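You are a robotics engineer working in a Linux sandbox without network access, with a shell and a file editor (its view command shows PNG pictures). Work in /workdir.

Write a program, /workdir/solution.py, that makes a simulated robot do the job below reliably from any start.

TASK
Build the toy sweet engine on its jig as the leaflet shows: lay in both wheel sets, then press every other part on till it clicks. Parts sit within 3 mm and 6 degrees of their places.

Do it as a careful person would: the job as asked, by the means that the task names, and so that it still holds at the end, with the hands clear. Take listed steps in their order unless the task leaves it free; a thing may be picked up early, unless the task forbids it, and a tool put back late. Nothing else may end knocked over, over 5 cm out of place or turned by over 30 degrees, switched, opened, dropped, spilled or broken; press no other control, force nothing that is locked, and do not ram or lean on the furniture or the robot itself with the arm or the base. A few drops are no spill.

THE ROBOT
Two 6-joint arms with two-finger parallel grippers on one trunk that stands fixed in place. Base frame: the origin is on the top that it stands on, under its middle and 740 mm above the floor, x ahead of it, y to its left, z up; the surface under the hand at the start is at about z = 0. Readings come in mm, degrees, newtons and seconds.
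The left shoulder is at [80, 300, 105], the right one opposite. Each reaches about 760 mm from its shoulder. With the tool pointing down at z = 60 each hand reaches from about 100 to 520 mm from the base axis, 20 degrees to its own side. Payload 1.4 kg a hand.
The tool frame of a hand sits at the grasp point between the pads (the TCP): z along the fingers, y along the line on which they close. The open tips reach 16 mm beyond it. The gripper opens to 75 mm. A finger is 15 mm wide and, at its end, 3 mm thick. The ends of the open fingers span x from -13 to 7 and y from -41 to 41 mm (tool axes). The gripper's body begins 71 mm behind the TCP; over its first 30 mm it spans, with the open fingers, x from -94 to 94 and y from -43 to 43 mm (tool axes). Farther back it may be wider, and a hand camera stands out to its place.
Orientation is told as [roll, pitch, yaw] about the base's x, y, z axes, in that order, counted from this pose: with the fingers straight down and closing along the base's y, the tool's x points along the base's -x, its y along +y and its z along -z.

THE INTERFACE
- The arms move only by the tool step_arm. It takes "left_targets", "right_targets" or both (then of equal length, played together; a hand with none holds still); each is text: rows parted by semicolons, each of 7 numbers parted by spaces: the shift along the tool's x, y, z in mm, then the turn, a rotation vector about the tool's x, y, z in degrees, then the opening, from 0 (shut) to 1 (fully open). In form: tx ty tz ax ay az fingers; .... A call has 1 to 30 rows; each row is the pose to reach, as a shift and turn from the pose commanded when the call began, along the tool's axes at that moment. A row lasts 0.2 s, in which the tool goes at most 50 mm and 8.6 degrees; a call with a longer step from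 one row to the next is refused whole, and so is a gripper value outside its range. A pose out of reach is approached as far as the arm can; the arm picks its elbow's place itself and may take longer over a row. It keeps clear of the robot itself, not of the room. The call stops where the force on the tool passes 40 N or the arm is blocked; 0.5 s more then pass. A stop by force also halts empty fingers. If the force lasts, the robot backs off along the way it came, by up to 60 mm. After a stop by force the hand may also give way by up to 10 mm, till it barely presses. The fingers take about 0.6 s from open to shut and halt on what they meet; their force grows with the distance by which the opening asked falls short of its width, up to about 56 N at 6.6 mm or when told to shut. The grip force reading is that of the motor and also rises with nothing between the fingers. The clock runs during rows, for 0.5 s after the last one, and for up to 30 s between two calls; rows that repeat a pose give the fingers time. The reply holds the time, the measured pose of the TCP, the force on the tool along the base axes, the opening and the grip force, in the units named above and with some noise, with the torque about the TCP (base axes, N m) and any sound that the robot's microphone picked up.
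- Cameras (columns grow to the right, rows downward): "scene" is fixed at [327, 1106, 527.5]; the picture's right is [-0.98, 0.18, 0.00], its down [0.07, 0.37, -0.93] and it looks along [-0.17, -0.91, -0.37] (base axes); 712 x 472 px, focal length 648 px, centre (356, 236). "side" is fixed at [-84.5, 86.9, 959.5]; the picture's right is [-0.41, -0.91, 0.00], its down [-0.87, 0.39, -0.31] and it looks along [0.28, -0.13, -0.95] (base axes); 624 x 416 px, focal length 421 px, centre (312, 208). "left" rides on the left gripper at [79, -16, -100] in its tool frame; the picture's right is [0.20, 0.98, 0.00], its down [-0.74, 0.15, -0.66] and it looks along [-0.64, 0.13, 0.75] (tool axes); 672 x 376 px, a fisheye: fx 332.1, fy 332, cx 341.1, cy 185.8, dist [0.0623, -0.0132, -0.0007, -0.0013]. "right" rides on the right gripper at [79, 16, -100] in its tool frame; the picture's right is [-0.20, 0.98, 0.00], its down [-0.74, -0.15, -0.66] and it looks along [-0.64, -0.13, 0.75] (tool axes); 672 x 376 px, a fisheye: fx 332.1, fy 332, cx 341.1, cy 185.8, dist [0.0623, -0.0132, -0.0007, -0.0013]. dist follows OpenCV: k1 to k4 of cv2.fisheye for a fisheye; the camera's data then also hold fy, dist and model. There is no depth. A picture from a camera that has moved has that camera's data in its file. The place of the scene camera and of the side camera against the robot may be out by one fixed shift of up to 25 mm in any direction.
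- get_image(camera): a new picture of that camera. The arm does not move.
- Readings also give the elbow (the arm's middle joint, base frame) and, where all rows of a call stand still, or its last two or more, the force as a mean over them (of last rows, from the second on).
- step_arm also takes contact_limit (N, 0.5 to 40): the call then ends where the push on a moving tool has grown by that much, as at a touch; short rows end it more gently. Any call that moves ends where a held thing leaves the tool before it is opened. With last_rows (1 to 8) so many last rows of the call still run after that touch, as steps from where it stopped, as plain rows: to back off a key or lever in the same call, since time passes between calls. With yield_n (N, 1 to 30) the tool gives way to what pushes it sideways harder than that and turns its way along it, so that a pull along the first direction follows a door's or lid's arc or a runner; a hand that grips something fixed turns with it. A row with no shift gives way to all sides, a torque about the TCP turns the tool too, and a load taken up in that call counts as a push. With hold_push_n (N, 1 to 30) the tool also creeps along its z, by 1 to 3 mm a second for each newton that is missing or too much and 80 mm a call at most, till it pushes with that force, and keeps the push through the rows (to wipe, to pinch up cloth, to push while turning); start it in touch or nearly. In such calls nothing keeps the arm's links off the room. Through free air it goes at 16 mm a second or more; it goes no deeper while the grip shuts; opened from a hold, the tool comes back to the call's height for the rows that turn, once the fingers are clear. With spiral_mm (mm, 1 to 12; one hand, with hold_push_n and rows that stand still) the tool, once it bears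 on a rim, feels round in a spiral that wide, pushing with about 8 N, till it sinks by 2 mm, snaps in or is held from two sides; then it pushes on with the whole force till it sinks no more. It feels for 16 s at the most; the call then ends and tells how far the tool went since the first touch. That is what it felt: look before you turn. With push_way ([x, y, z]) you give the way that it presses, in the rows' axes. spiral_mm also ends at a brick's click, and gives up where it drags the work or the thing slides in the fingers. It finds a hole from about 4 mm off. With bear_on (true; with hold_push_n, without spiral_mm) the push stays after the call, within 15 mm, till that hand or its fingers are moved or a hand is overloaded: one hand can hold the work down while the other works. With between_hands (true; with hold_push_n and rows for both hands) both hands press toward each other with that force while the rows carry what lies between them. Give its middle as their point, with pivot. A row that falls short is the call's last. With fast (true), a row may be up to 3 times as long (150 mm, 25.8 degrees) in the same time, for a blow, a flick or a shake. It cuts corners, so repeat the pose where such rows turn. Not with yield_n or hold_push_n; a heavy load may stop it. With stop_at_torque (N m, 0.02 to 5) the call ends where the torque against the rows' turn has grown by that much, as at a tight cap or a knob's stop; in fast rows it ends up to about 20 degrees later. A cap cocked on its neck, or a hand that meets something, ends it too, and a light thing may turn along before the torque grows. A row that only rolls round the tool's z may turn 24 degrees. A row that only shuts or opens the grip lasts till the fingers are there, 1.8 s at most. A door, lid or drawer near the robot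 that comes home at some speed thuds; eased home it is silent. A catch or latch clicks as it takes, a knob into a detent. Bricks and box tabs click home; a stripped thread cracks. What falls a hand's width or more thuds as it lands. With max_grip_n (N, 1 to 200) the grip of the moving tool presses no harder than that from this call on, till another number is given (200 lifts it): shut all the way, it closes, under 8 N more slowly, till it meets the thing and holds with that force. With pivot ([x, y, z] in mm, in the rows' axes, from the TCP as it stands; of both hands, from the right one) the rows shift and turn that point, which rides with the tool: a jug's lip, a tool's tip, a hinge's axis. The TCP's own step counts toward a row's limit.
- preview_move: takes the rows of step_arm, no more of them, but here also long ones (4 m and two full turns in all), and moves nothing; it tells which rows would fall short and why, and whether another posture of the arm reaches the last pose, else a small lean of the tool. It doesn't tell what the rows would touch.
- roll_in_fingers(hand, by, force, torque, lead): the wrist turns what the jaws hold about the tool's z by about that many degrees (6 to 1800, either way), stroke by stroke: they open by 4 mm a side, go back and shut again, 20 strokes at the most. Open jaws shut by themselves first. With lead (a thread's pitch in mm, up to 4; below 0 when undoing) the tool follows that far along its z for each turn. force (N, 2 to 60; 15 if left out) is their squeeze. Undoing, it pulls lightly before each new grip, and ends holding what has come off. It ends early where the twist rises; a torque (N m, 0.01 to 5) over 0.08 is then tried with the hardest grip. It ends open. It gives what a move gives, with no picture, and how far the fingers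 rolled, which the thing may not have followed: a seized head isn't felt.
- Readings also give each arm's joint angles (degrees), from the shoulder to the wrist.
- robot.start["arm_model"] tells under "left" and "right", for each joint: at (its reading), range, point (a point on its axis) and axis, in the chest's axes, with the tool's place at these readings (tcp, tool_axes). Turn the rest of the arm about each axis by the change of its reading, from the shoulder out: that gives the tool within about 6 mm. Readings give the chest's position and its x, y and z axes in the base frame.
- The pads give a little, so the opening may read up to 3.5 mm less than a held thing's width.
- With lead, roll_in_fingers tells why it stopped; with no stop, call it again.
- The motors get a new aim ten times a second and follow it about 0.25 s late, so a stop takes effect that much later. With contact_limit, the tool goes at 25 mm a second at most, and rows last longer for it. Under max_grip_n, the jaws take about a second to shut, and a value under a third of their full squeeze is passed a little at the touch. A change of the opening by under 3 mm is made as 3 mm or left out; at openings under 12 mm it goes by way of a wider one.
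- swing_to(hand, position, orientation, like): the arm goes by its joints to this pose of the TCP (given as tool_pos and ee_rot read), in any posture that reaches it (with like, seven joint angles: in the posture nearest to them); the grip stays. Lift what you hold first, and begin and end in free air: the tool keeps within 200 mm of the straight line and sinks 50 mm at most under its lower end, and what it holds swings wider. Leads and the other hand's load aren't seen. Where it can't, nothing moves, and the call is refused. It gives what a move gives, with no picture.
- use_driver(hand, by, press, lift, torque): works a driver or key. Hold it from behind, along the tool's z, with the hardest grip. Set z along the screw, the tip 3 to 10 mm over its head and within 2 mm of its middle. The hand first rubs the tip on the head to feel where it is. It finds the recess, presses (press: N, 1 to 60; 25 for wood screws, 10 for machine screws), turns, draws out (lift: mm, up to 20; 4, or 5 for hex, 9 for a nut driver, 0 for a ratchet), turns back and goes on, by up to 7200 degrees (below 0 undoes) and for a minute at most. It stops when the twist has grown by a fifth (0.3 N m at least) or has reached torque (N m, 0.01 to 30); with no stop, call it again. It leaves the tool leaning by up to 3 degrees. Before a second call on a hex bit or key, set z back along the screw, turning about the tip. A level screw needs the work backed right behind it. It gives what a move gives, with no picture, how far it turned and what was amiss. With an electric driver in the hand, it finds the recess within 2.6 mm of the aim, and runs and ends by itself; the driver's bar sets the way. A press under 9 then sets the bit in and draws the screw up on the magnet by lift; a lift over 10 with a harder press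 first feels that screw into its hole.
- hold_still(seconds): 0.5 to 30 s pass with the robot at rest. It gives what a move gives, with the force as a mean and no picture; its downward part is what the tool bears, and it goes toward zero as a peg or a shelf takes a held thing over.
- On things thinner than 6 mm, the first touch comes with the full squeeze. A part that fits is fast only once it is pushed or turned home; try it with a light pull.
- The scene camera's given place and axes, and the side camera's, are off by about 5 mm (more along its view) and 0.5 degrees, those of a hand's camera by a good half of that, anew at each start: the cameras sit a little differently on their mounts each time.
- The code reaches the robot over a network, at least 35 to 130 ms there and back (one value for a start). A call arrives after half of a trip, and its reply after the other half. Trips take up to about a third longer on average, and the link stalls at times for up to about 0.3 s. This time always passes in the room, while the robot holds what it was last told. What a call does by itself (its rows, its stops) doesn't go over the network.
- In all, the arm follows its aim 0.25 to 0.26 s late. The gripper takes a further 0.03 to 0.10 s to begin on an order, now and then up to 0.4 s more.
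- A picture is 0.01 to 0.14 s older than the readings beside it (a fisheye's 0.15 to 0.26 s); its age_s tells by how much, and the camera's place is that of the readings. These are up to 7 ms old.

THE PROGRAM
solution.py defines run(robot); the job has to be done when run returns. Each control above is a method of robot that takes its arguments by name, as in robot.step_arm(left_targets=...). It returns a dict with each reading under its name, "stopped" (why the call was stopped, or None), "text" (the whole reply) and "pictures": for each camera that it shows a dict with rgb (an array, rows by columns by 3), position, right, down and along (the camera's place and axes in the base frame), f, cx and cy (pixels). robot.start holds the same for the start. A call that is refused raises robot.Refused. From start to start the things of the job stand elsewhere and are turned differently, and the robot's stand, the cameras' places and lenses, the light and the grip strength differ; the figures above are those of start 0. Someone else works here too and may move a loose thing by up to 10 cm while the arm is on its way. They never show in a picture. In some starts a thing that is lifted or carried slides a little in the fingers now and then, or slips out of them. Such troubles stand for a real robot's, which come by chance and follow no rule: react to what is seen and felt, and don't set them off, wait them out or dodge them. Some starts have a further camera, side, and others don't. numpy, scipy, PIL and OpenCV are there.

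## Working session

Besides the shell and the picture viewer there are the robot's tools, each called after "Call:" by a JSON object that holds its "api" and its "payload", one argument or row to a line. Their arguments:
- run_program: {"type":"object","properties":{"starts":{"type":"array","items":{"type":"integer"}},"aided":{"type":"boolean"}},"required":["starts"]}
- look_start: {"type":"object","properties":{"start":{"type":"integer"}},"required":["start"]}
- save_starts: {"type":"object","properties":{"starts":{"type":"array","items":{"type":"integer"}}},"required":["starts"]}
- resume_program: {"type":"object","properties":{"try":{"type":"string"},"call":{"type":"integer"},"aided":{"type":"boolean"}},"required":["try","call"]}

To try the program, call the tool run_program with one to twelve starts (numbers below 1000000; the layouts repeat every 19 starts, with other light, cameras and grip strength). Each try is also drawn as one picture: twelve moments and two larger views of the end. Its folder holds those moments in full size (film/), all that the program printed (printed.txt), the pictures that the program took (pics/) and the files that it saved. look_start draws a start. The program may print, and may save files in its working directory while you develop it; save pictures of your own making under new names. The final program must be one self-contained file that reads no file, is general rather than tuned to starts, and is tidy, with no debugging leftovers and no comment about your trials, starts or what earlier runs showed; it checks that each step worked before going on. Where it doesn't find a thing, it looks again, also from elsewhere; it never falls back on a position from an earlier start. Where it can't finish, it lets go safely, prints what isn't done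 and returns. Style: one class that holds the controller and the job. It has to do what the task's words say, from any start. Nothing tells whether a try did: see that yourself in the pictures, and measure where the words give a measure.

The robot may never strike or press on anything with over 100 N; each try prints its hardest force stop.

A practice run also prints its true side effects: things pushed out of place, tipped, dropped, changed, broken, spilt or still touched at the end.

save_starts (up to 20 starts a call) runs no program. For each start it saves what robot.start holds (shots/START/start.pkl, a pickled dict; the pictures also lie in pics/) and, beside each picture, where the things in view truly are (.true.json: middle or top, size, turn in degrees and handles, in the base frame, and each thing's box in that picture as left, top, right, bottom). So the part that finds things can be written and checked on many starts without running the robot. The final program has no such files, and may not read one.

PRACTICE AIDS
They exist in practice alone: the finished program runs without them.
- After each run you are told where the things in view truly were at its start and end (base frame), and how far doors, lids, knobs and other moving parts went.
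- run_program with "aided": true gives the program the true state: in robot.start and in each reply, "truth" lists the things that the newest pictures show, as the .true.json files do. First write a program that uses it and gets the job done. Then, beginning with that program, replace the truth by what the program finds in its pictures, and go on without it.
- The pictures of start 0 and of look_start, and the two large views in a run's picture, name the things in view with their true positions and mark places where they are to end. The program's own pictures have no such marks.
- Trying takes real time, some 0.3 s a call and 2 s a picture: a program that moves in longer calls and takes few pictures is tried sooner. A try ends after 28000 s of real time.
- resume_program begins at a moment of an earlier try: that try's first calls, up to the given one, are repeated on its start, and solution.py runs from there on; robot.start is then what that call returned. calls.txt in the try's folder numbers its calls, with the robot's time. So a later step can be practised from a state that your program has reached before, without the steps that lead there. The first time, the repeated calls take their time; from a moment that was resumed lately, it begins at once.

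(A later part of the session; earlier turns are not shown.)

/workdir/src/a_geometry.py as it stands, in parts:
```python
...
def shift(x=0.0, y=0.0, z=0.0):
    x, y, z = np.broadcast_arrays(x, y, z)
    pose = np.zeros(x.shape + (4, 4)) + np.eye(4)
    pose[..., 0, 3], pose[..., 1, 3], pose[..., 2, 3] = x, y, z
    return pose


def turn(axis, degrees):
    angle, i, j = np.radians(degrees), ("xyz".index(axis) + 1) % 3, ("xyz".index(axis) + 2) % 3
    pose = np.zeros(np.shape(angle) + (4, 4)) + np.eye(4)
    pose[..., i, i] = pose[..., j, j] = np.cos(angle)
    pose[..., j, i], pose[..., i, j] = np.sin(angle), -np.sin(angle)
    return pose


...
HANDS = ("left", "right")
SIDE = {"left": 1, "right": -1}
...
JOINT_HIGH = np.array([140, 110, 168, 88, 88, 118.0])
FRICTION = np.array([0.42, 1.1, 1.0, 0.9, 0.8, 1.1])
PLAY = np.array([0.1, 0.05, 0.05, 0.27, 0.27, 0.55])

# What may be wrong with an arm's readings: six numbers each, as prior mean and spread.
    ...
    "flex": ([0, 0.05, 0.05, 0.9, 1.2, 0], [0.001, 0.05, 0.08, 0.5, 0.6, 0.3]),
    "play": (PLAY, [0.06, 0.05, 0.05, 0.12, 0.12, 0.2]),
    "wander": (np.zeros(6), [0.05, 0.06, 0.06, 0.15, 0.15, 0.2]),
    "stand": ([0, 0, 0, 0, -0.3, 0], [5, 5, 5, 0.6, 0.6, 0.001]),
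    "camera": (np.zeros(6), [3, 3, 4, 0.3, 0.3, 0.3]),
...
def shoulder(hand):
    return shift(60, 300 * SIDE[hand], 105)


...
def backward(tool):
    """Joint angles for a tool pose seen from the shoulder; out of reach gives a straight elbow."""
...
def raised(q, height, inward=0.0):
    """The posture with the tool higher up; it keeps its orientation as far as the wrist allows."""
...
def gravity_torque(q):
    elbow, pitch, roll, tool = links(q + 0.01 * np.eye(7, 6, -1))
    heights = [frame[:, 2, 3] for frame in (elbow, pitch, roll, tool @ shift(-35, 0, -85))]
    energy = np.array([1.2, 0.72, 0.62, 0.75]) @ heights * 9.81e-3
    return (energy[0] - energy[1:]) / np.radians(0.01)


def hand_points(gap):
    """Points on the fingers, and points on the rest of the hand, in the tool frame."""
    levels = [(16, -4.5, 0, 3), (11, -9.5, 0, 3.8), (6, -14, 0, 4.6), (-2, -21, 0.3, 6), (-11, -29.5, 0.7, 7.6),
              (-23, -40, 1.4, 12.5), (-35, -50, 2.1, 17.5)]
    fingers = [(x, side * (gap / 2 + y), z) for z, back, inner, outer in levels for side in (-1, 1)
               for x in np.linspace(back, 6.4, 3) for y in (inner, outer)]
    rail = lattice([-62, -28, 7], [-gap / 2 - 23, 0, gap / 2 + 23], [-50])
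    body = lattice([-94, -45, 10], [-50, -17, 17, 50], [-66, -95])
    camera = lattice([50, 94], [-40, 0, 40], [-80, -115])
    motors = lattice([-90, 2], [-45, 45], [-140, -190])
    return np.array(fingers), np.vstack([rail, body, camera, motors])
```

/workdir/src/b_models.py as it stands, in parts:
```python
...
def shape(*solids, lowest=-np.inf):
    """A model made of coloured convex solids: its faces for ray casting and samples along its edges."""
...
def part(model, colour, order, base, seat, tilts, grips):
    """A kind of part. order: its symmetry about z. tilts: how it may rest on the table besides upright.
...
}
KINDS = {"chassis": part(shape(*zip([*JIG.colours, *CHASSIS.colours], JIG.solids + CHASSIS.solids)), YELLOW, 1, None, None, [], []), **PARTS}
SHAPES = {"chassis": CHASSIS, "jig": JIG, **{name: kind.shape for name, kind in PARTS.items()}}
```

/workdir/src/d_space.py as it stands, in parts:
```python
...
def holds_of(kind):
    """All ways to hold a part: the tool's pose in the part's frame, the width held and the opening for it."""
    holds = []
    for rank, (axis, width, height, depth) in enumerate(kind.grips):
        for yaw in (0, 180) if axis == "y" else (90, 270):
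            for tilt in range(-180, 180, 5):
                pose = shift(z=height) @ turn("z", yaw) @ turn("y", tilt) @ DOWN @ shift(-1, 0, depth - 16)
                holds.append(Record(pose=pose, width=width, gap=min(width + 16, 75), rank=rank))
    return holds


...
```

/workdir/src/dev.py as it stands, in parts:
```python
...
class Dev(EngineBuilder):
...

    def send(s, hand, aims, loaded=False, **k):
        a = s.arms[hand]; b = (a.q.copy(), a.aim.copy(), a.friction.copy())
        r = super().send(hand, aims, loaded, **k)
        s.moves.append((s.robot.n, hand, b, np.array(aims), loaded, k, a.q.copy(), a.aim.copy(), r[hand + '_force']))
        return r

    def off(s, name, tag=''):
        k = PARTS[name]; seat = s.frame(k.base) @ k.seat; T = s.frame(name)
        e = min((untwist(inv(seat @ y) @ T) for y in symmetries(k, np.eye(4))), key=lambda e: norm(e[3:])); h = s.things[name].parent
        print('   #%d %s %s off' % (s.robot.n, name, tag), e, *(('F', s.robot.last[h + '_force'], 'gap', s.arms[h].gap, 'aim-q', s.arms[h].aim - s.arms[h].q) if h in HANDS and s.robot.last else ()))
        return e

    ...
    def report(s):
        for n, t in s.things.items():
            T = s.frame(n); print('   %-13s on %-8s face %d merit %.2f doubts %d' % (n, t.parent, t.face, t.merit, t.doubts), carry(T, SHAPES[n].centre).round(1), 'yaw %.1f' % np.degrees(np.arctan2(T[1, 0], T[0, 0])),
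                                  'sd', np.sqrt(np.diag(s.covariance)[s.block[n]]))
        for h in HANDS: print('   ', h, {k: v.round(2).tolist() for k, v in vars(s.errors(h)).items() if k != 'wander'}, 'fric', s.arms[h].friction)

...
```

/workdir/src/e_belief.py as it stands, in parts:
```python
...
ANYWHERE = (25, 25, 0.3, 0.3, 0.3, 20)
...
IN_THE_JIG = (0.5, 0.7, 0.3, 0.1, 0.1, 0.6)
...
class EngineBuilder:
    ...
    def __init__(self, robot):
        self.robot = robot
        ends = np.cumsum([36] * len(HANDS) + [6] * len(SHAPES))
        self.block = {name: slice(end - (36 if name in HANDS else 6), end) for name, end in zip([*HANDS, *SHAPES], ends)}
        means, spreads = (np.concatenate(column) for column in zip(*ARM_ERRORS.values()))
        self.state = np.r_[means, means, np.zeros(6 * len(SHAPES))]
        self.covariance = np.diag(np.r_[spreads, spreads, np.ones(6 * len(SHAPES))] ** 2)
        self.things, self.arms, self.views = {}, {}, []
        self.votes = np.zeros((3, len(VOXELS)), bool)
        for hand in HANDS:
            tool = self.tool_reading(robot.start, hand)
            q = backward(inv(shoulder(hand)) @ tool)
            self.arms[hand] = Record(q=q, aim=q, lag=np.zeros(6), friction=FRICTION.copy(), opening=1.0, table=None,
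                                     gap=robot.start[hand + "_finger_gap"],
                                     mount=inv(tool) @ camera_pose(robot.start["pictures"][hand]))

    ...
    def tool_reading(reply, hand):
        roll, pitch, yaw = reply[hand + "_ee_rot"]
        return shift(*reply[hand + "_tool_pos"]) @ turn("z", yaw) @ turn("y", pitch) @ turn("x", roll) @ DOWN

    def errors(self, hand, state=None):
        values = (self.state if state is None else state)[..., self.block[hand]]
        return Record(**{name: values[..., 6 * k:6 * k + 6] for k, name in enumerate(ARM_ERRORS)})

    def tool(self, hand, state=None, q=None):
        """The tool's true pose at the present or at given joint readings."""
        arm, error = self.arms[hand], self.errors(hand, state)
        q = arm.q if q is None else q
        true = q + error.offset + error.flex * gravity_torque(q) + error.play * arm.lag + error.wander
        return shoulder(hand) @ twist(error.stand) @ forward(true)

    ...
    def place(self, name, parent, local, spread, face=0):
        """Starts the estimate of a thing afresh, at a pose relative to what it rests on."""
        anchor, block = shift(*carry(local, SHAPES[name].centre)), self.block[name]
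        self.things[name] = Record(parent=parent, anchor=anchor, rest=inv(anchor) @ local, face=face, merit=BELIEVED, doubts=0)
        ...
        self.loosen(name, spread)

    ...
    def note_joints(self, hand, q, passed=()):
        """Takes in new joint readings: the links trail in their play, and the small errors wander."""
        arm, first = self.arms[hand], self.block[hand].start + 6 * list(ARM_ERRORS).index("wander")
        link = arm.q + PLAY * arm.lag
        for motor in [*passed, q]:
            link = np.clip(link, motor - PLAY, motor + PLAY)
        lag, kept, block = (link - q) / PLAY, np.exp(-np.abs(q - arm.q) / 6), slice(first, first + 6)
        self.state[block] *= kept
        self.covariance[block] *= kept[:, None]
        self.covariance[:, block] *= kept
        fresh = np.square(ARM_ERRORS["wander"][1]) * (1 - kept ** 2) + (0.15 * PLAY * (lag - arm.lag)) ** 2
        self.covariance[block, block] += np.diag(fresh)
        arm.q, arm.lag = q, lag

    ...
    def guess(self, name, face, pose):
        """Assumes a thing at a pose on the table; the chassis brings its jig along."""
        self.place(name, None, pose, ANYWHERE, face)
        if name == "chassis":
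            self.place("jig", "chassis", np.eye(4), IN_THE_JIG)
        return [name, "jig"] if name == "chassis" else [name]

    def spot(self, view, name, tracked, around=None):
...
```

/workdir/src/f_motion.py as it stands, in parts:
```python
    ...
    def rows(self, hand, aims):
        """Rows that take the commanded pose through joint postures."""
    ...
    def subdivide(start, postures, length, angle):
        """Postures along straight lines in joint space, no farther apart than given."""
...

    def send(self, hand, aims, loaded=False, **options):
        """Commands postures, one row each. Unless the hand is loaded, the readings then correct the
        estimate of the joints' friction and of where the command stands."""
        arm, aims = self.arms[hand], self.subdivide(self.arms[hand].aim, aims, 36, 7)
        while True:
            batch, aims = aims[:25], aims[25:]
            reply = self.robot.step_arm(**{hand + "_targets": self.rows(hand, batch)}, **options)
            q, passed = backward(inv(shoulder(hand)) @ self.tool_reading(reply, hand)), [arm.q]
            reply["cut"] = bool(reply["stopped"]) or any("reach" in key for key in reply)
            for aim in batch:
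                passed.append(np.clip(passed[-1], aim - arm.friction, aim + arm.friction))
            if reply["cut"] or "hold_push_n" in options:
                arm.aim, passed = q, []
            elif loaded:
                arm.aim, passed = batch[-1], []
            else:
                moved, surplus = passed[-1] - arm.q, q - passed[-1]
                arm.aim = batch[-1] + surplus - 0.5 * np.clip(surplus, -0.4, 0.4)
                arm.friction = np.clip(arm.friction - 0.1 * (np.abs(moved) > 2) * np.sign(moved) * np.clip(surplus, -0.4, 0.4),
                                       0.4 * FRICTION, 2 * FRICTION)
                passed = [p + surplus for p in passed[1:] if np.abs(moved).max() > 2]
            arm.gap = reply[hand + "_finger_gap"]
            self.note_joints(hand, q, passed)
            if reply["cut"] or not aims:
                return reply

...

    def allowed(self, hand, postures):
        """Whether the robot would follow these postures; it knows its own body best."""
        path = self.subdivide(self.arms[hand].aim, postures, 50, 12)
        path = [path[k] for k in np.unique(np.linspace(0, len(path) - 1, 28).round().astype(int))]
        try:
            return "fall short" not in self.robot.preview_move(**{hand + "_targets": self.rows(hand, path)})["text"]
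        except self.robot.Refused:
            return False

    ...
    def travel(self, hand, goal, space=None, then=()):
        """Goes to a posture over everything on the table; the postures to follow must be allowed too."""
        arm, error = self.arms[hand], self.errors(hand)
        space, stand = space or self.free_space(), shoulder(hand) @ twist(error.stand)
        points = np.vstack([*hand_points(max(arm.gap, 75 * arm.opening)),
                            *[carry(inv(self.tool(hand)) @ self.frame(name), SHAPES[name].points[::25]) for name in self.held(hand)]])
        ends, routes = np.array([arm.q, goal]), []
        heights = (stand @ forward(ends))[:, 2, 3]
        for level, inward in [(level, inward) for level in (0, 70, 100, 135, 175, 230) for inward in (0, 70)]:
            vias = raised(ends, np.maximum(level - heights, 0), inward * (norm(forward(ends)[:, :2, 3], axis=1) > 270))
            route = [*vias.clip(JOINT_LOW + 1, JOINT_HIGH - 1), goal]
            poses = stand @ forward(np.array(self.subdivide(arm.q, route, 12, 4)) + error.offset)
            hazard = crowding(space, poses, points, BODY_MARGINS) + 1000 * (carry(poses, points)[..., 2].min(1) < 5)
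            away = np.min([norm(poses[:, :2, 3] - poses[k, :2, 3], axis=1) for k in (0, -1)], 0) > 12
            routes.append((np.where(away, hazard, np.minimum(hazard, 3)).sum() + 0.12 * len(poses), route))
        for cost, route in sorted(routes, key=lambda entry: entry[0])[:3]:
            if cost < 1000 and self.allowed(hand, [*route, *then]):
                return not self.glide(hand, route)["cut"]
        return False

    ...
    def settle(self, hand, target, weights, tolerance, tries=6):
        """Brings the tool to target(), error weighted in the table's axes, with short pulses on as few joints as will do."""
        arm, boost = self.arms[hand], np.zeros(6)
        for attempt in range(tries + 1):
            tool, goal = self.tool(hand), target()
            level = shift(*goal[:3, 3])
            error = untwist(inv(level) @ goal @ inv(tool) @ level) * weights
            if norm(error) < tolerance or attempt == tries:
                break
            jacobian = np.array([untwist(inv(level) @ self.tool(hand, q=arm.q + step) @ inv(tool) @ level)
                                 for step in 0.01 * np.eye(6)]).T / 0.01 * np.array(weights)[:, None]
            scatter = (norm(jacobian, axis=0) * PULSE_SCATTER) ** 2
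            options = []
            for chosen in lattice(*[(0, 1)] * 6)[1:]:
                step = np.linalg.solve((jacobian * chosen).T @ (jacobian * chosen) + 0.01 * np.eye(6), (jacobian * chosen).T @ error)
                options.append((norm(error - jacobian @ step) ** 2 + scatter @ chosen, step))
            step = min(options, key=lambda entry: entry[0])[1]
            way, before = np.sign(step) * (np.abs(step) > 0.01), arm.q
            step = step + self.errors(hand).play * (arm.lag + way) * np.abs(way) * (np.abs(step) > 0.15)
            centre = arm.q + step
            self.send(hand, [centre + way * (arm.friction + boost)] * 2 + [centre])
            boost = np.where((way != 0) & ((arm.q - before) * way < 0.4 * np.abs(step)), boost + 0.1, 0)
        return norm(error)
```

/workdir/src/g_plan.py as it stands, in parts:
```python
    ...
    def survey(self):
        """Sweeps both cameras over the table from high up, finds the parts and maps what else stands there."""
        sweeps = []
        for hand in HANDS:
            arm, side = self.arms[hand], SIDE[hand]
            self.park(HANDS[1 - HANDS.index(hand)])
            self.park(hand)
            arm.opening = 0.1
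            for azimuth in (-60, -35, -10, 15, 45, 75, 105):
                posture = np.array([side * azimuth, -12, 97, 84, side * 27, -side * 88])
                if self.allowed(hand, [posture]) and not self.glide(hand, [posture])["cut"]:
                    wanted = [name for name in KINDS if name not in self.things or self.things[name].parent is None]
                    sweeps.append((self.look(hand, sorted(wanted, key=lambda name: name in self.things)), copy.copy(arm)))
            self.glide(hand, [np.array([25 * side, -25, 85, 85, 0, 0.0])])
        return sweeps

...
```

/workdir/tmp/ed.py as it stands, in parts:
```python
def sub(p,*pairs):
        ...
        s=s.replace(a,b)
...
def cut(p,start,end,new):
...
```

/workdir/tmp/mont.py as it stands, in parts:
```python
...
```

View /workdir/start0/pics/000_scene.png

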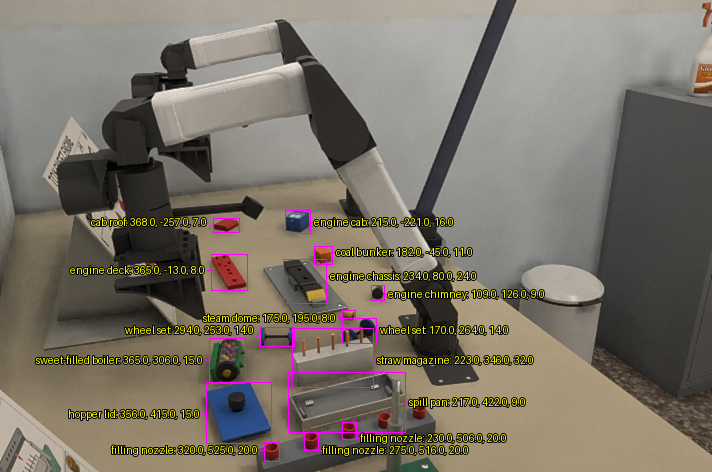

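```bash
cd /workdir && cat > tmp/p.py <<'EOF'
from ed import *
sub('a_geometry.py',
'''FRICTION = np.array([0.42, 1.1, 1.0, 0.9, 0.8, 1.1])
PLAY = np.array([0.1, 0.05, 0.05, 0.27, 0.27, 0.55])
''','''GAIN = np.array([1.4, 1.4, 1.4, 0.175, 0.175, 0.175])  # N m for each degree that a joint trails its command
FRICTION = np.array([0.45, 0.45, 0.45, 0.8, 0.8, 0.8])
PLAY = np.array([0.17, 1.5, 1.5, 1.5, 1.5, 2])  # half the travel over which a joint's play changes sides
''',
'''    "play": (PLAY, [0.06, 0.05, 0.05, 0.12, 0.12, 0.2]),
    "wander": (np.zeros(6), [0.05, 0.06, 0.06, 0.15, 0.15, 0.2]),
''','''    "play": ([0.17, 0, 0, 0.1, 0.1, 0.3], [0.06, 0.03, 0.03, 0.1, 0.1, 0.2]),
    "wander": (np.zeros(6), [0.06, 0.06, 0.06, 0.2, 0.2, 0.3]),
''',
'''def hand_points(gap):''','''def drag_terms(q, way):
    """What a joint's trailing is made of: plain friction, friction under load, sag and a constant."""
    load = gravity_torque(q) / GAIN
    return np.stack(np.broadcast_arrays(way, way * np.abs(load), load, 1), -1)


def hand_points(gap):''')
sub('b_models.py','KINDS = {"chassis": part(','KINDS = {"jig": part(')
sub('d_space.py','pose = shift(z=height) @ turn("z", yaw)','pose = shift(kind.shape.centre[0], 0, height) @ turn("z", yaw)')
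sub('e_belief.py',
'''            self.arms[hand] = Record(q=q, aim=q, lag=np.zeros(6), friction=FRICTION.copy(), opening=1.0, table=None,
                                     gap=robot.start[hand + "_finger_gap"],
''','''            self.arms[hand] = Record(q=q, aim=q, lag=np.zeros(6), opening=1.0, table=None, gap=robot.start[hand + "_finger_gap"],
                                     friction=np.c_[FRICTION, np.tile([0.16, 0, 0], (6, 1))], stiction=np.full(6, 0.15),
                                     friction_spread=np.tile(np.diag([0.2, 0.06, 0.05, 0.2]) ** 2, (6, 1, 1)),
''',
'''        true = q + error.offset + error.flex * gravity_torque(q) + error.play * arm.lag + error.wander
''','''        torque = gravity_torque(q) - GAIN * (arm.aim - arm.q)
        true = q + error.offset + error.flex * torque + error.play * arm.lag + error.wander
''',
'(0.15 * PLAY * (lag - arm.lag)) ** 2','(0.03 * (lag - arm.lag)) ** 2',
'''the chassis brings its jig along."""
        self.place(name, None, pose, ANYWHERE, face)
        if name == "chassis":
            self.place("jig", "chassis", np.eye(4), IN_THE_JIG)
        return [name, "jig"] if name == "chassis" else [name]
''','''the jig brings the chassis along."""
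        self.place(name, None, pose, ANYWHERE, face)
        if name == "jig":
            self.place("chassis", "jig", np.eye(4), IN_THE_JIG)
        return [name, "chassis"] if name == "jig" else [name]
''',
'''[name, "jig"] if name == "chassis" else [name]
        others''','''[name, "chassis"] if name == "jig" else [name]
        others''')
cut('f_motion.py','    def send(self','    def allowed(','''    def drag(self, hand, q, way=0):
        """How far ahead the joints must be commanded to move one way (1), the other (-1) or to rest (0)."""
        return (drag_terms(q, way) * self.arms[hand].friction).sum(1)

    def send(self, hand, aims, **options):
        """Commands postures, one row each, and takes in the readings. Gives whether all rows were done."""
        arm, aims = self.arms[hand], self.subdivide(self.arms[hand].aim, aims, 36, 7)
        while aims:
            batch, aims = aims[:25], aims[25:]
            reply = self.robot.step_arm(**{hand + "_targets": self.rows(hand, batch)}, **options)
            q, passed = backward(inv(shoulder(hand)) @ self.tool_reading(reply, hand)), [arm.q]
            cut_short = bool(reply["stopped"]) or any("reach" in key for key in reply)
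            for aim in batch:
                passed.append(np.clip(passed[-1], aim - FRICTION, aim + FRICTION))
            wide = np.ptp(passed, axis=0) > 1
            self.note_joints(hand, q, [] if cut_short else [np.where(wide, p + q - passed[-1], q) for p in passed[1:]])
            arm.aim, arm.gap, arm.force = q if cut_short else batch[-1], reply[hand + "_finger_gap"], reply[hand + "_force"]
            self.clicks += "snap" in str(reply.get("heard"))
            if cut_short:
                return False
        return True

    def glide(self, hand, postures, speed=30):
        """Moves through postures at so many mm a row, each joint commanded ahead by its drag, and learns that drag."""
        arm = self.arms[hand]
        path = np.array(self.subdivide(arm.q, postures, speed, speed / 5))
        way, run, aims = np.zeros(6), np.zeros(6), []
        for q, step in zip(path, np.diff(path, axis=0, prepend=[arm.q])):
            way, run = np.clip(way + step / 0.12, -1, 1), np.where(run * step < 0, 0, run) + step
            aims.append(q + self.drag(hand, q, way))
        if not self.send(hand, aims + aims[-1:]):
            return False
        terms, surprise = drag_terms(arm.q, way), np.clip(path[-1] - arm.q, -0.8, 0.8)
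        for joint in np.flatnonzero(np.abs(run) > 1.2):
            spread = arm.friction_spread[joint]
            gain = spread @ terms[joint] / (terms[joint] @ spread @ terms[joint] + 0.2 ** 2)
            arm.friction[joint] += gain * surprise[joint]
            spread += np.diag([0.02, 0, 0, 0.02]) ** 2 - np.outer(gain, terms[joint] @ spread)
        return True

    def relax(self, hand):
        """Takes all push off a hand without moving it."""
        arm = self.arms[hand]
        self.send(hand, self.subdivide(arm.aim, [arm.q + self.drag(hand, arm.q)], 10, 2))

    def set_gap(self, hand, gap, **options):
        self.arms[hand].opening = float(np.clip(gap / 75, 0, 1))
        self.send(hand, [self.arms[hand].aim] * 2, **options)

''')
sub('f_motion.py','return not self.glide(hand, route)["cut"]','return self.glide(hand, route)',
'arm, boost = self.arms[hand], np.zeros(6)','arm, boost = self.arms[hand], np.zeros((3, 6))')
cut('f_motion.py','            way, before = np.sign(step)','        return norm(error)','''            way = np.sign(step.round(2)).astype(int)
            step[0] += self.errors(hand).play[0] * (arm.lag[0] + way[0]) * abs(way[0])
            goal, extra = arm.q + step, way * (arm.stiction + boost[way, range(6)])
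            self.send(hand, [goal + self.drag(hand, goal, way) + extra] * 2 + [goal + self.drag(hand, goal)])
            short = np.clip((goal - arm.q) * way, -0.4, 0.4)
            boost[way, range(6)] += np.where(short > 0.7 * np.abs(step), 0.12, 0.5 * short)
            arm.stiction += 0.1 * short
''')
sub('g_plan.py','and not self.glide(hand, [posture])["cut"]','and self.glide(hand, [posture])')
sub('e_belief.py','self.things, self.arms, self.views = {}, {}, []','self.things, self.arms, self.clicks = {}, {}, 0')
cut('dev.py','    def send(s','    def off(','''    def send(s, hand, aims, **k):
        a = s.arms[hand]; b = (a.q.copy(), a.aim.copy(), a.friction.copy())
        r = super().send(hand, aims, **k)
        s.moves.append((s.robot.n, hand, b, np.array(aims), __import__('sys')._getframe(1).f_code.co_name, k, a.q.copy(), a.aim.copy(), a.force))
        return r

''')
sub('dev.py',"'fric', s.arms[h].friction)","'\\n      fric', s.arms[h].friction.T.round(2).tolist(), 'stic', s.arms[h].stiction)")
EOF
python3 tmp/p.py; cat > tmp/e5.py <<'EOF'


def experiment(b):
    R = b.robot
    for h in HANDS:
        b.glide(h, [raised(b.arms[h].q, np.array(50.0), 90)])
        print(R.last['text'][:900])
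        if h == 'left':
            r = R.swing_to(hand=h, position=R.last[h + '_tool_pos'], orientation=R.last[h + '_ee_rot'], like=R.last[h + '_joint angles']) if 0 else None
            pos, rot = R.last[h + '_tool_pos'], R.last[h + '_ee_rot']; q = b.arms[h].q.copy()
            r = R.swing_to(hand=h, position=pos, orientation=rot, like=R.last[h + '_joint angles']); print(r['text'][:900])
            b.arms[h].aim = q
        print(R.preview_move(**{h + '_targets': '0 0 0 0 0 0 1'})['text'][:900])
        print(R.preview_move(**{h + '_targets': '0 0 0 0 0 0 1; -900 0 0 0 0 0 1'})['text'][:900])
        q0 = np.array([0, 0, 95, 70, 0, 0.0])
        for base in (q0, q0 + [-40 * SIDE[h], 10, 0, 0, 0, 60]):
            L = []
            for k in range(6):
                b.glide(h, [base + (4 if k % 2 else -4)], 15); L.append(b.arms[h].aim - b.arms[h].q)
            L = np.array(L); print(h, 'bias', L[2:].mean(0), 'fric', (L[3::2].mean(0) - L[2::2].mean(0)) / 2)
        b.glide(h, [np.array([25 * SIDE[h], -25, 85, 85, 0, 0.0])])
EOF
./mk.sh tmp/e5.py; python3 - <<'EOF'
import pickle
for i in range(0,19,2):
    S=pickle.load(open('/workdir/shots/%d/start.pkl'%i,'rb')); print(i,S['left_tool_pos'],S['left_ee_rot'],S['right_tool_pos'],S['right_ee_rot'])
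EOF
```

```text
0 [397.8, 292.7, 112.6] [-0.9, 0.7, 0.2] [397.9, -293.4, 121.1] [0.8, 1.1, -0.3]
2 [397.1, 293.5, 115.3] [-0.9, 0.8, 0.4] [397.3, -292.8, 121.4] [0.9, 1.2, -0.2]
4 [398.6, 294.1, 111.8] [-0.7, 0.6, 0.6] [187.2, -630.4, 115.9] [-0.3, 0.5, -1.0]
6 [396.6, 293.2, 112.0] [-1.0, 0.8, 0.4] [398.4, -294.0, 120.6] [0.7, 1.1, 0.7]
8 [398.0, 293.3, 113.1] [-0.8, 0.5, 0.2] [397.2, -293.0, 120.9] [0.8, 1.3, -0.4]
10 [397.3, 292.9, 113.1] [-0.7, 0.7, 0.1] [398.1, -293.1, 121.5] [0.8, 1.2, -0.5]
12 [398.8, 293.1, 118.7] [-0.9, 0.4, 0.4] [396.3, -293.4, 125.2] [0.8, 1.2, -0.4]
14 [397.7, 292.7, 104.6] [-1.0, 0.5, 0.5] [397.1, -293.3, 130.4] [0.7, -0.4, -0.3]
16 [394.2, 293.6, 116.0] [-0.9, 1.2, 0.5] [397.8, -293.1, 121.1] [0.7, 1.2, -0.4]
18 [396.7, 293.1, 120.1] [-0.9, 0.7, 0.2] [399.0, -293.9, 121.2] [0.9, 1.0, -0.5]
```

Call:
{"api": "run_program", "payload": {
  "starts": [9,3],
  "aided": true
}}

```text
start 9: the program ran to its end; ended at 86 s after 34 calls; force stops 0; side effects: none; picture: runs/013_start9/film.png
truly, at the start (base frame, mm): wheel set middle [221.0, 199.0, 14.0], turned -82.0 degrees; wheel set middle [311.0, 214.0, 14.0], turned -108.0 degrees; engine deck middle [408.0, 28.0, 8.0], turned 93.0 degrees; sweet-filled boiler middle [249.0, -213.0, 15.0], turned -133.0 degrees; engine cab middle [164.0, -47.0, 16.0], turned 123.0 degrees; cab roof middle [377.0, -91.0, 7.0], turned 81.0 degrees; coal bunker middle [325.0, 89.0, 11.0], turned 67.0 degrees; engine chimney middle [118.0, -147.0, 9.0], turned -2.0 degrees; steam dome middle [164.0, 123.0, 8.0], turned -172.0 degrees; hopper lid middle [421.0, 344.0, 15.0], turned -86.0 degrees; straw magazine middle [279.0, 293.0, 32.0], turned 4.0 degrees; spill pan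 middle [283.0, 369.0, 9.0], turned 4.0 degrees; filling nozzle middle [399.0, 458.0, 20.0], turned -86.0 degrees; filling nozzle middle [353.0, 454.0, 20.0], turned -86.0 degrees; filling nozzle middle [307.0, 451.0, 20.0], turned -86.0 degrees; nozzle drying block middle [307.0, 451.0, 12.0], turned 4.0 degrees
truly, at the end (base frame, mm): wheel set middle [221.0, 199.0, 14.0], turned -82.0 degrees; wheel set middle [311.0, 214.0, 14.0], turned -108.0 degrees; engine deck middle [408.0, 28.0, 8.0], turned 93.0 degrees; sweet-filled boiler middle [249.0, -213.0, 15.0], turned -133.0 degrees; engine cab middle [164.0, -47.0, 16.0], turned 123.0 degrees; cab roof middle [377.0, -91.0, 7.0], turned 81.0 degrees; coal bunker middle [325.0, 89.0, 11.0], turned 67.0 degrees; engine chimney middle [118.0, -147.0, 9.0], turned -2.0 degrees; steam dome middle [164.0, 123.0, 8.0], turned -172.0 degrees; filling nozzle middle [215.0, 444.0, 20.0], turned -86.0 degrees; filling nozzle middle [261.0, 447.0, 20.0], turned -86.0 degrees; filling nozzle middle [307.0, 451.0, 20.0], turned -86.0 degrees; straw magazine middle [279.0, 293.0, 32.0], turned 4.0 degrees; spill pan middle [283.0, 369.0, 9.0], turned 4.0 degrees; nozzle drying block middle [307.0, 451.0, 12.0], turned 4.0 degrees; filling nozzle middle [353.0, 454.0, 20.0], turned -86.0 degrees
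_pos: [314.4, 294.4, 159.3]
left_ee_rot: [-1.0, 0.1, -0.1]
left_force: [0.4, -0.5, 0.4]
left_ft_torque: [-0.02, -0.02, 0.03]
left_finger_gap: 75.0
left_gripper_force: 0.1
left_joint angles: [0.5, 6.2, 0.0, 90.2, 83.6, 89.0, 0.4]
left_elbow: [108.8, 299.8, 366.9]
right_tool_pos: [397.4, -293.0, 120.8]
right_ee_rot: [0.8, 1.3, -0.2]
right_force: [0.6, -0.3, -0.5]
right_ft_torque: [-0.01, -0.01, 0.01]
right_finger_gap: 75.0
right_gripper_force: 0.1
right_joint angles: [0.7, 25.8, 0.0, 74.0, 81.5, 89.2, 0.9]
right_elbow: [195.1, -298.1, 343.2]
chest position: [-0.1, 0.0, 105.0]
chest axes: [[1.0, 0.0, 0.0], [0.0, 1.0, 0.0], [0.0, 0.0, 1.0]]
every row is in reach
   #4 preview: left hand would fall short: row 2 (row 2: joint 4 at its end (1 is at the shoulder); short by 828.0 mm and 0.0 degrees; no clear posture reaches the last pose f
left hand would fall short: row 2 (row 2: joint 4 at its end (1 is at the shoulder); short by 828.0 mm and 0.0 degrees; no clear posture reaches the last pose from here)
left bias [-0.08  0.03 -0.22 -0.18 -0.08 -0.04] fric [0.56 0.97 0.82 1.08 1.12 0.7 ]
left bias [ 0.04 -0.08 -0.13 -0.2   0.01  0.09] fric [0.45 1.15 0.91 1.08 0.96 0.69]
time_s: 48.3
left_tool_pos: [231.5, 380.7, 294.6]
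left_ee_rot: [-0.1, -34.6, 25.2]
left_force: [1.0, -2.1, -5.4]
left_ft_torque: [0.06, -0.09, -0.08]
left_finger_gap: 75.0
left_gripper_force: 0.0
left_joint angles: [-25.3, -25.4, 0.0, 85.5, 85.3, 89.8, -0.1]
left_elbow: [-24.0, 260.1, 343.8]
right_tool_pos: [352.4, -294.1, 172.7]
right_ee_rot: [0.8, -3.7, -0.3]
right_force: [6.3, 0.6, 3.6]
right_ft_torque: [0.01, -0.05, -0.04]
right_finger_gap: 75.0
right_gripper_force: 0.1
right_joint angles: [0.6, 11.9, 0.0, 80.0, 84.5, 89.2, 0.9]
right_elbow: [134.0, -299.0, 363.0]
right joints allow a turn about the tool's z of: [120.0, -120.0]
chest position: [-0.1, 0.0, 105.0]
chest axes: [[1.0, 0.0, 0.0], [0.0, 1.0, 0.0], [0.0, 0.0, 1.0]]
every row is in reach
   #21 preview: right hand would fall short: row 2 (row 2: joint 4 at its end (1 is at the shoulder); short by 859.0 mm and 0.0 degrees; no clear posture reaches the last pose 
right hand would fall short: row 2 (row 2: joint 4 at its end (1 is at the shoulder); short by 859.0 mm and 0.0 degrees; no clear posture reaches the last pose from here)
right bias [-0.09 -0.   -0.13 -0.27 -0.14 -0.01] fric [0.32 0.88 1.01 0.84 0.81 0.56]
right bias [-0.18 -0.01 -0.36  0.03 -0.06 -0.14] fric [0.44 1.11 1.02 0.77 0.94 0.68]
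calls 34 pictures 0 real 44s cpu 1s

start 3: the program ran to its end; ended at 86 s after 34 calls; force stops 0; side effects: none; picture: runs/013_start3/film.png
truly, at the start (base frame, mm): wheel set middle [134.0, 138.0, 14.0], turned -122.0 degrees; wheel set middle [253.0, 185.0, 14.0], turned -113.0 degrees; engine deck middle [360.0, -50.0, 8.0], turned 64.0 degrees; sweet-filled boiler middle [321.0, -327.0, 15.0], turned 11.0 degrees; engine cab middle [269.0, -139.0, 16.0], turned 114.0 degrees; cab roof middle [182.0, -191.0, 7.0], turned 62.0 degrees; coal bunker middle [99.0, 37.0, 11.0], turned 167.0 degrees; engine chimney middle [215.0, -326.0, 9.0], turned 21.0 degrees; steam dome middle [388.0, 169.0, 8.0], turned -13.0 degrees; hopper lid middle [414.0, 336.0, 15.0], turned -87.0 degrees; straw magazine middle [272.0, 287.0, 32.0], turned 3.0 degrees; spill pan middle [278.0, 363.0, 9.0], turned 3.0 degrees; filling nozzle middle [394.0, 450.0, 20.0], turned -87.0 degrees; filling nozzle middle [349.0, 447.0, 20.0], turned -87.0 degrees; filling nozzle middle [303.0, 444.0, 20.0], turned -87.0 degrees; nozzle drying block middle [303.0, 444.0, 12.0], turned 3.0 degrees
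truly, at the end (base frame, mm): wheel set middle [134.0, 138.0, 14.0], turned -122.0 degrees; wheel set middle [361.0, 165.0, 14.0], turned 151.0 degrees; engine deck middle [360.0, -50.0, 8.0], turned 64.0 degrees; sweet-filled boiler middle [321.0, -327.0, 15.0], turned 11.0 degrees; engine cab middle [269.0, -139.0, 16.0], turned 114.0 degrees; cab roof middle [182.0, -191.0, 7.0], turned 62.0 degrees; coal bunker middle [99.0, 37.0, 11.0], turned 167.0 degrees; engine chimney middle [215.0, -326.0, 9.0], turned 21.0 degrees; steam dome middle [391.0, 161.0, 8.0], turned -110.0 degrees; filling nozzle middle [211.0, 439.0, 20.0], turned -87.0 degrees; filling nozzle middle [257.0, 442.0, 20.0], turned -87.0 degrees; filling nozzle middle [303.0, 444.0, 20.0], turned -87.0 degrees; straw magazine middle [272.0, 287.0, 32.0], turned 3.0 degrees; spill pan middle [278.0, 363.0, 9.0], turned 3.0 degrees; nozzle drying block middle [303.0, 444.0, 12.0], turned 3.0 degrees; filling nozzle middle [349.0, 447.0, 20.0], turned -87.0 degrees
tool_pos: [315.6, 293.4, 164.7]
left_ee_rot: [-0.9, -0.2, 0.3]
left_force: [-0.3, -0.4, -0.3]
left_ft_torque: [0.0, -0.01, -0.01]
left_finger_gap: 75.0
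left_gripper_force: 0.1
left_joint angles: [0.7, 6.4, 0.0, 88.8, 84.6, 89.1, 1.0]
left_elbow: [109.9, 299.0, 367.1]
right_tool_pos: [398.0, -293.5, 120.8]
right_ee_rot: [0.6, 1.2, -0.3]
right_force: [0.2, 0.2, -0.4]
right_ft_torque: [0.0, -0.05, -0.01]
right_finger_gap: 75.0
right_gripper_force: 0.0
right_joint angles: [0.6, 26.0, 0.0, 73.7, 81.5, 89.3, 0.9]
right_elbow: [195.9, -298.0, 342.0]
chest position: [0.0, -0.1, 105.1]
chest axes: [[1.0, 0.0, 0.0], [0.0, 1.0, 0.0], [0.0, 0.0, 1.0]]
every row is in reach
   #4 preview: left hand would fall short: row 2 (row 2: joint 4 at its end (1 is at the shoulder); short by 840.0 mm and 0.0 degrees; no clear posture reaches the last pose f
left hand would fall short: row 2 (row 2: joint 4 at its end (1 is at the shoulder); short by 840.0 mm and 0.0 degrees; no clear posture reaches the last pose from here)
left bias [ 0.1   0.04 -0.08 -0.18  0.06  0.04] fric [0.43 0.74 1.1  0.66 0.8  0.8 ]
left bias [-0.08  0.03 -0.35  0.06 -0.13  0.03] fric [0.5  1.05 0.83 0.82 0.82 0.79]
time_s: 47.9
left_tool_pos: [231.0, 382.2, 294.5]
left_ee_rot: [0.3, -34.7, 25.3]
left_force: [1.2, 0.7, -3.7]
left_ft_torque: [0.03, -0.05, -0.07]
left_finger_gap: 75.0
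left_gripper_force: 0.1
left_joint angles: [-25.5, -25.5, 0.0, 85.7, 85.1, 90.2, -0.2]
left_elbow: [-24.0, 260.1, 343.0]
right_tool_pos: [352.3, -294.3, 173.1]
right_ee_rot: [0.7, -3.7, -0.3]
right_force: [6.0, -0.4, 2.6]
right_ft_torque: [0.04, -0.09, 0.0]
right_finger_gap: 75.0
right_gripper_force: 0.0
right_joint angles: [0.6, 11.8, 0.0, 80.0, 84.5, 89.4, 0.9]
right_elbow: [134.0, -299.0, 362.9]
right joints allow a turn about the tool's z of: [120.0, -120.0]
chest position: [0.0, -0.1, 105.1]
chest axes: [[1.0, 0.0, 0.0], [0.0, 1.0, 0.0], [0.0, 0.0, 1.0]]
every row is in reach
   #21 preview: right hand would fall short: row 2 (row 2: joint 4 at its end (1 is at the shoulder); short by 861.0 mm and 0.0 degrees; no clear posture reaches the last pose 
right hand would fall short: row 2 (row 2: joint 4 at its end (1 is at the shoulder); short by 861.0 mm and 0.0 degrees; no clear posture reaches the last pose from here)
right bias [ 0.04 -0.15 -0.04 -0.28 -0.01  0.06] fric [0.43 0.9  0.83 0.93 0.62 0.74]
right bias [ 0.04 -0.06 -0.18 -0.08 -0.07  0.07] fric [0.33 1.03 0.79 0.91 0.66 0.64]
calls 34 pictures 0 real 44s cpu 1s
```

```bash
cd /workdir && cat > tmp/t.py <<'EOF'
from dv import *
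G=pickle.load(open('runs/013_start3/log.pkl','rb'))
for c in G['calls'][:20]:
    r=c[3]
    if 'time_s' in r: print(c[0],c[1],r['time_s'],r['left_tool_pos'],r['left_ee_rot'],r['left_force'],{k:v for k,v in r.items() if not k.startswith(('left','right','chest','time','text')) and v})
EOF
python3 tmp/t.py
```

```text
1 step_arm 1.6 [315.1, 293.8, 164.8] [-0.8, -0.1, 0.3] [4.9, -1.1, 3.4] {}
2 swing_to 2.4 [315.6, 293.4, 164.7] [-0.9, -0.2, 0.3] [-0.3, -0.4, -0.3] {}
5 step_arm 5.3 [373.0, 285.3, 205.5] [2.0, -27.2, 0.7] [5.3, 1.4, 4.0] {}
6 step_arm 8.1 [319.3, 308.5, 126.4] [-3.7, -3.0, -0.1] [0.1, -1.1, 2.7] {}
7 step_arm 10.9 [372.2, 288.1, 208.2] [2.0, -27.5, 0.4] [-0.2, 1.6, -4.1] {}
8 step_arm 13.7 [320.1, 310.1, 128.5] [-3.7, -3.1, 0.1] [0.7, -1.6, 3.2] {}
9 step_arm 16.5 [374.2, 285.6, 208.4] [1.9, -27.6, 0.2] [1.0, 2.2, -1.5] {}
10 step_arm 19.2 [318.5, 309.6, 130.7] [-4.0, -3.3, -0.1] [0.1, -1.7, 3.2] {}
11 step_arm 24.8 [351.8, 163.8, 150.4] [10.2, -8.8, -73.8] [-4.7, 3.4, -4.1] {}
12 step_arm 27.4 [341.5, 95.8, 163.4] [16.4, -6.4, -100.1] [-4.2, 5.1, -4.1] {}
13 step_arm 30.0 [304.6, 156.9, 81.9] [-8.3, -0.6, -99.6] [-0.9, -1.6, 1.9] {}
14 step_arm 32.8 [341.2, 95.4, 162.3] [16.2, -6.2, -100.1] [0.6, 1.3, -3.1] {}
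15 step_arm 35.6 [305.2, 156.6, 80.5] [-8.2, -0.5, -99.7] [-0.8, -0.7, 1.7] {}
16 step_arm 38.4 [341.6, 97.5, 163.2] [16.3, -6.4, -100.3] [1.2, 0.6, -3.4] {}
17 step_arm 41.1 [306.7, 155.5, 81.5] [-8.0, -0.7, -99.6] [-1.6, -1.6, 2.1] {}
18 step_arm 46.5 [231.0, 382.3, 294.5] [0.7, -34.7, 24.6] [0.2, -1.3, -3.5] {}
19 step_arm 47.9 [231.0, 382.2, 294.5] [0.3, -34.7, 25.3] [1.2, 0.7, -3.7] {}
```

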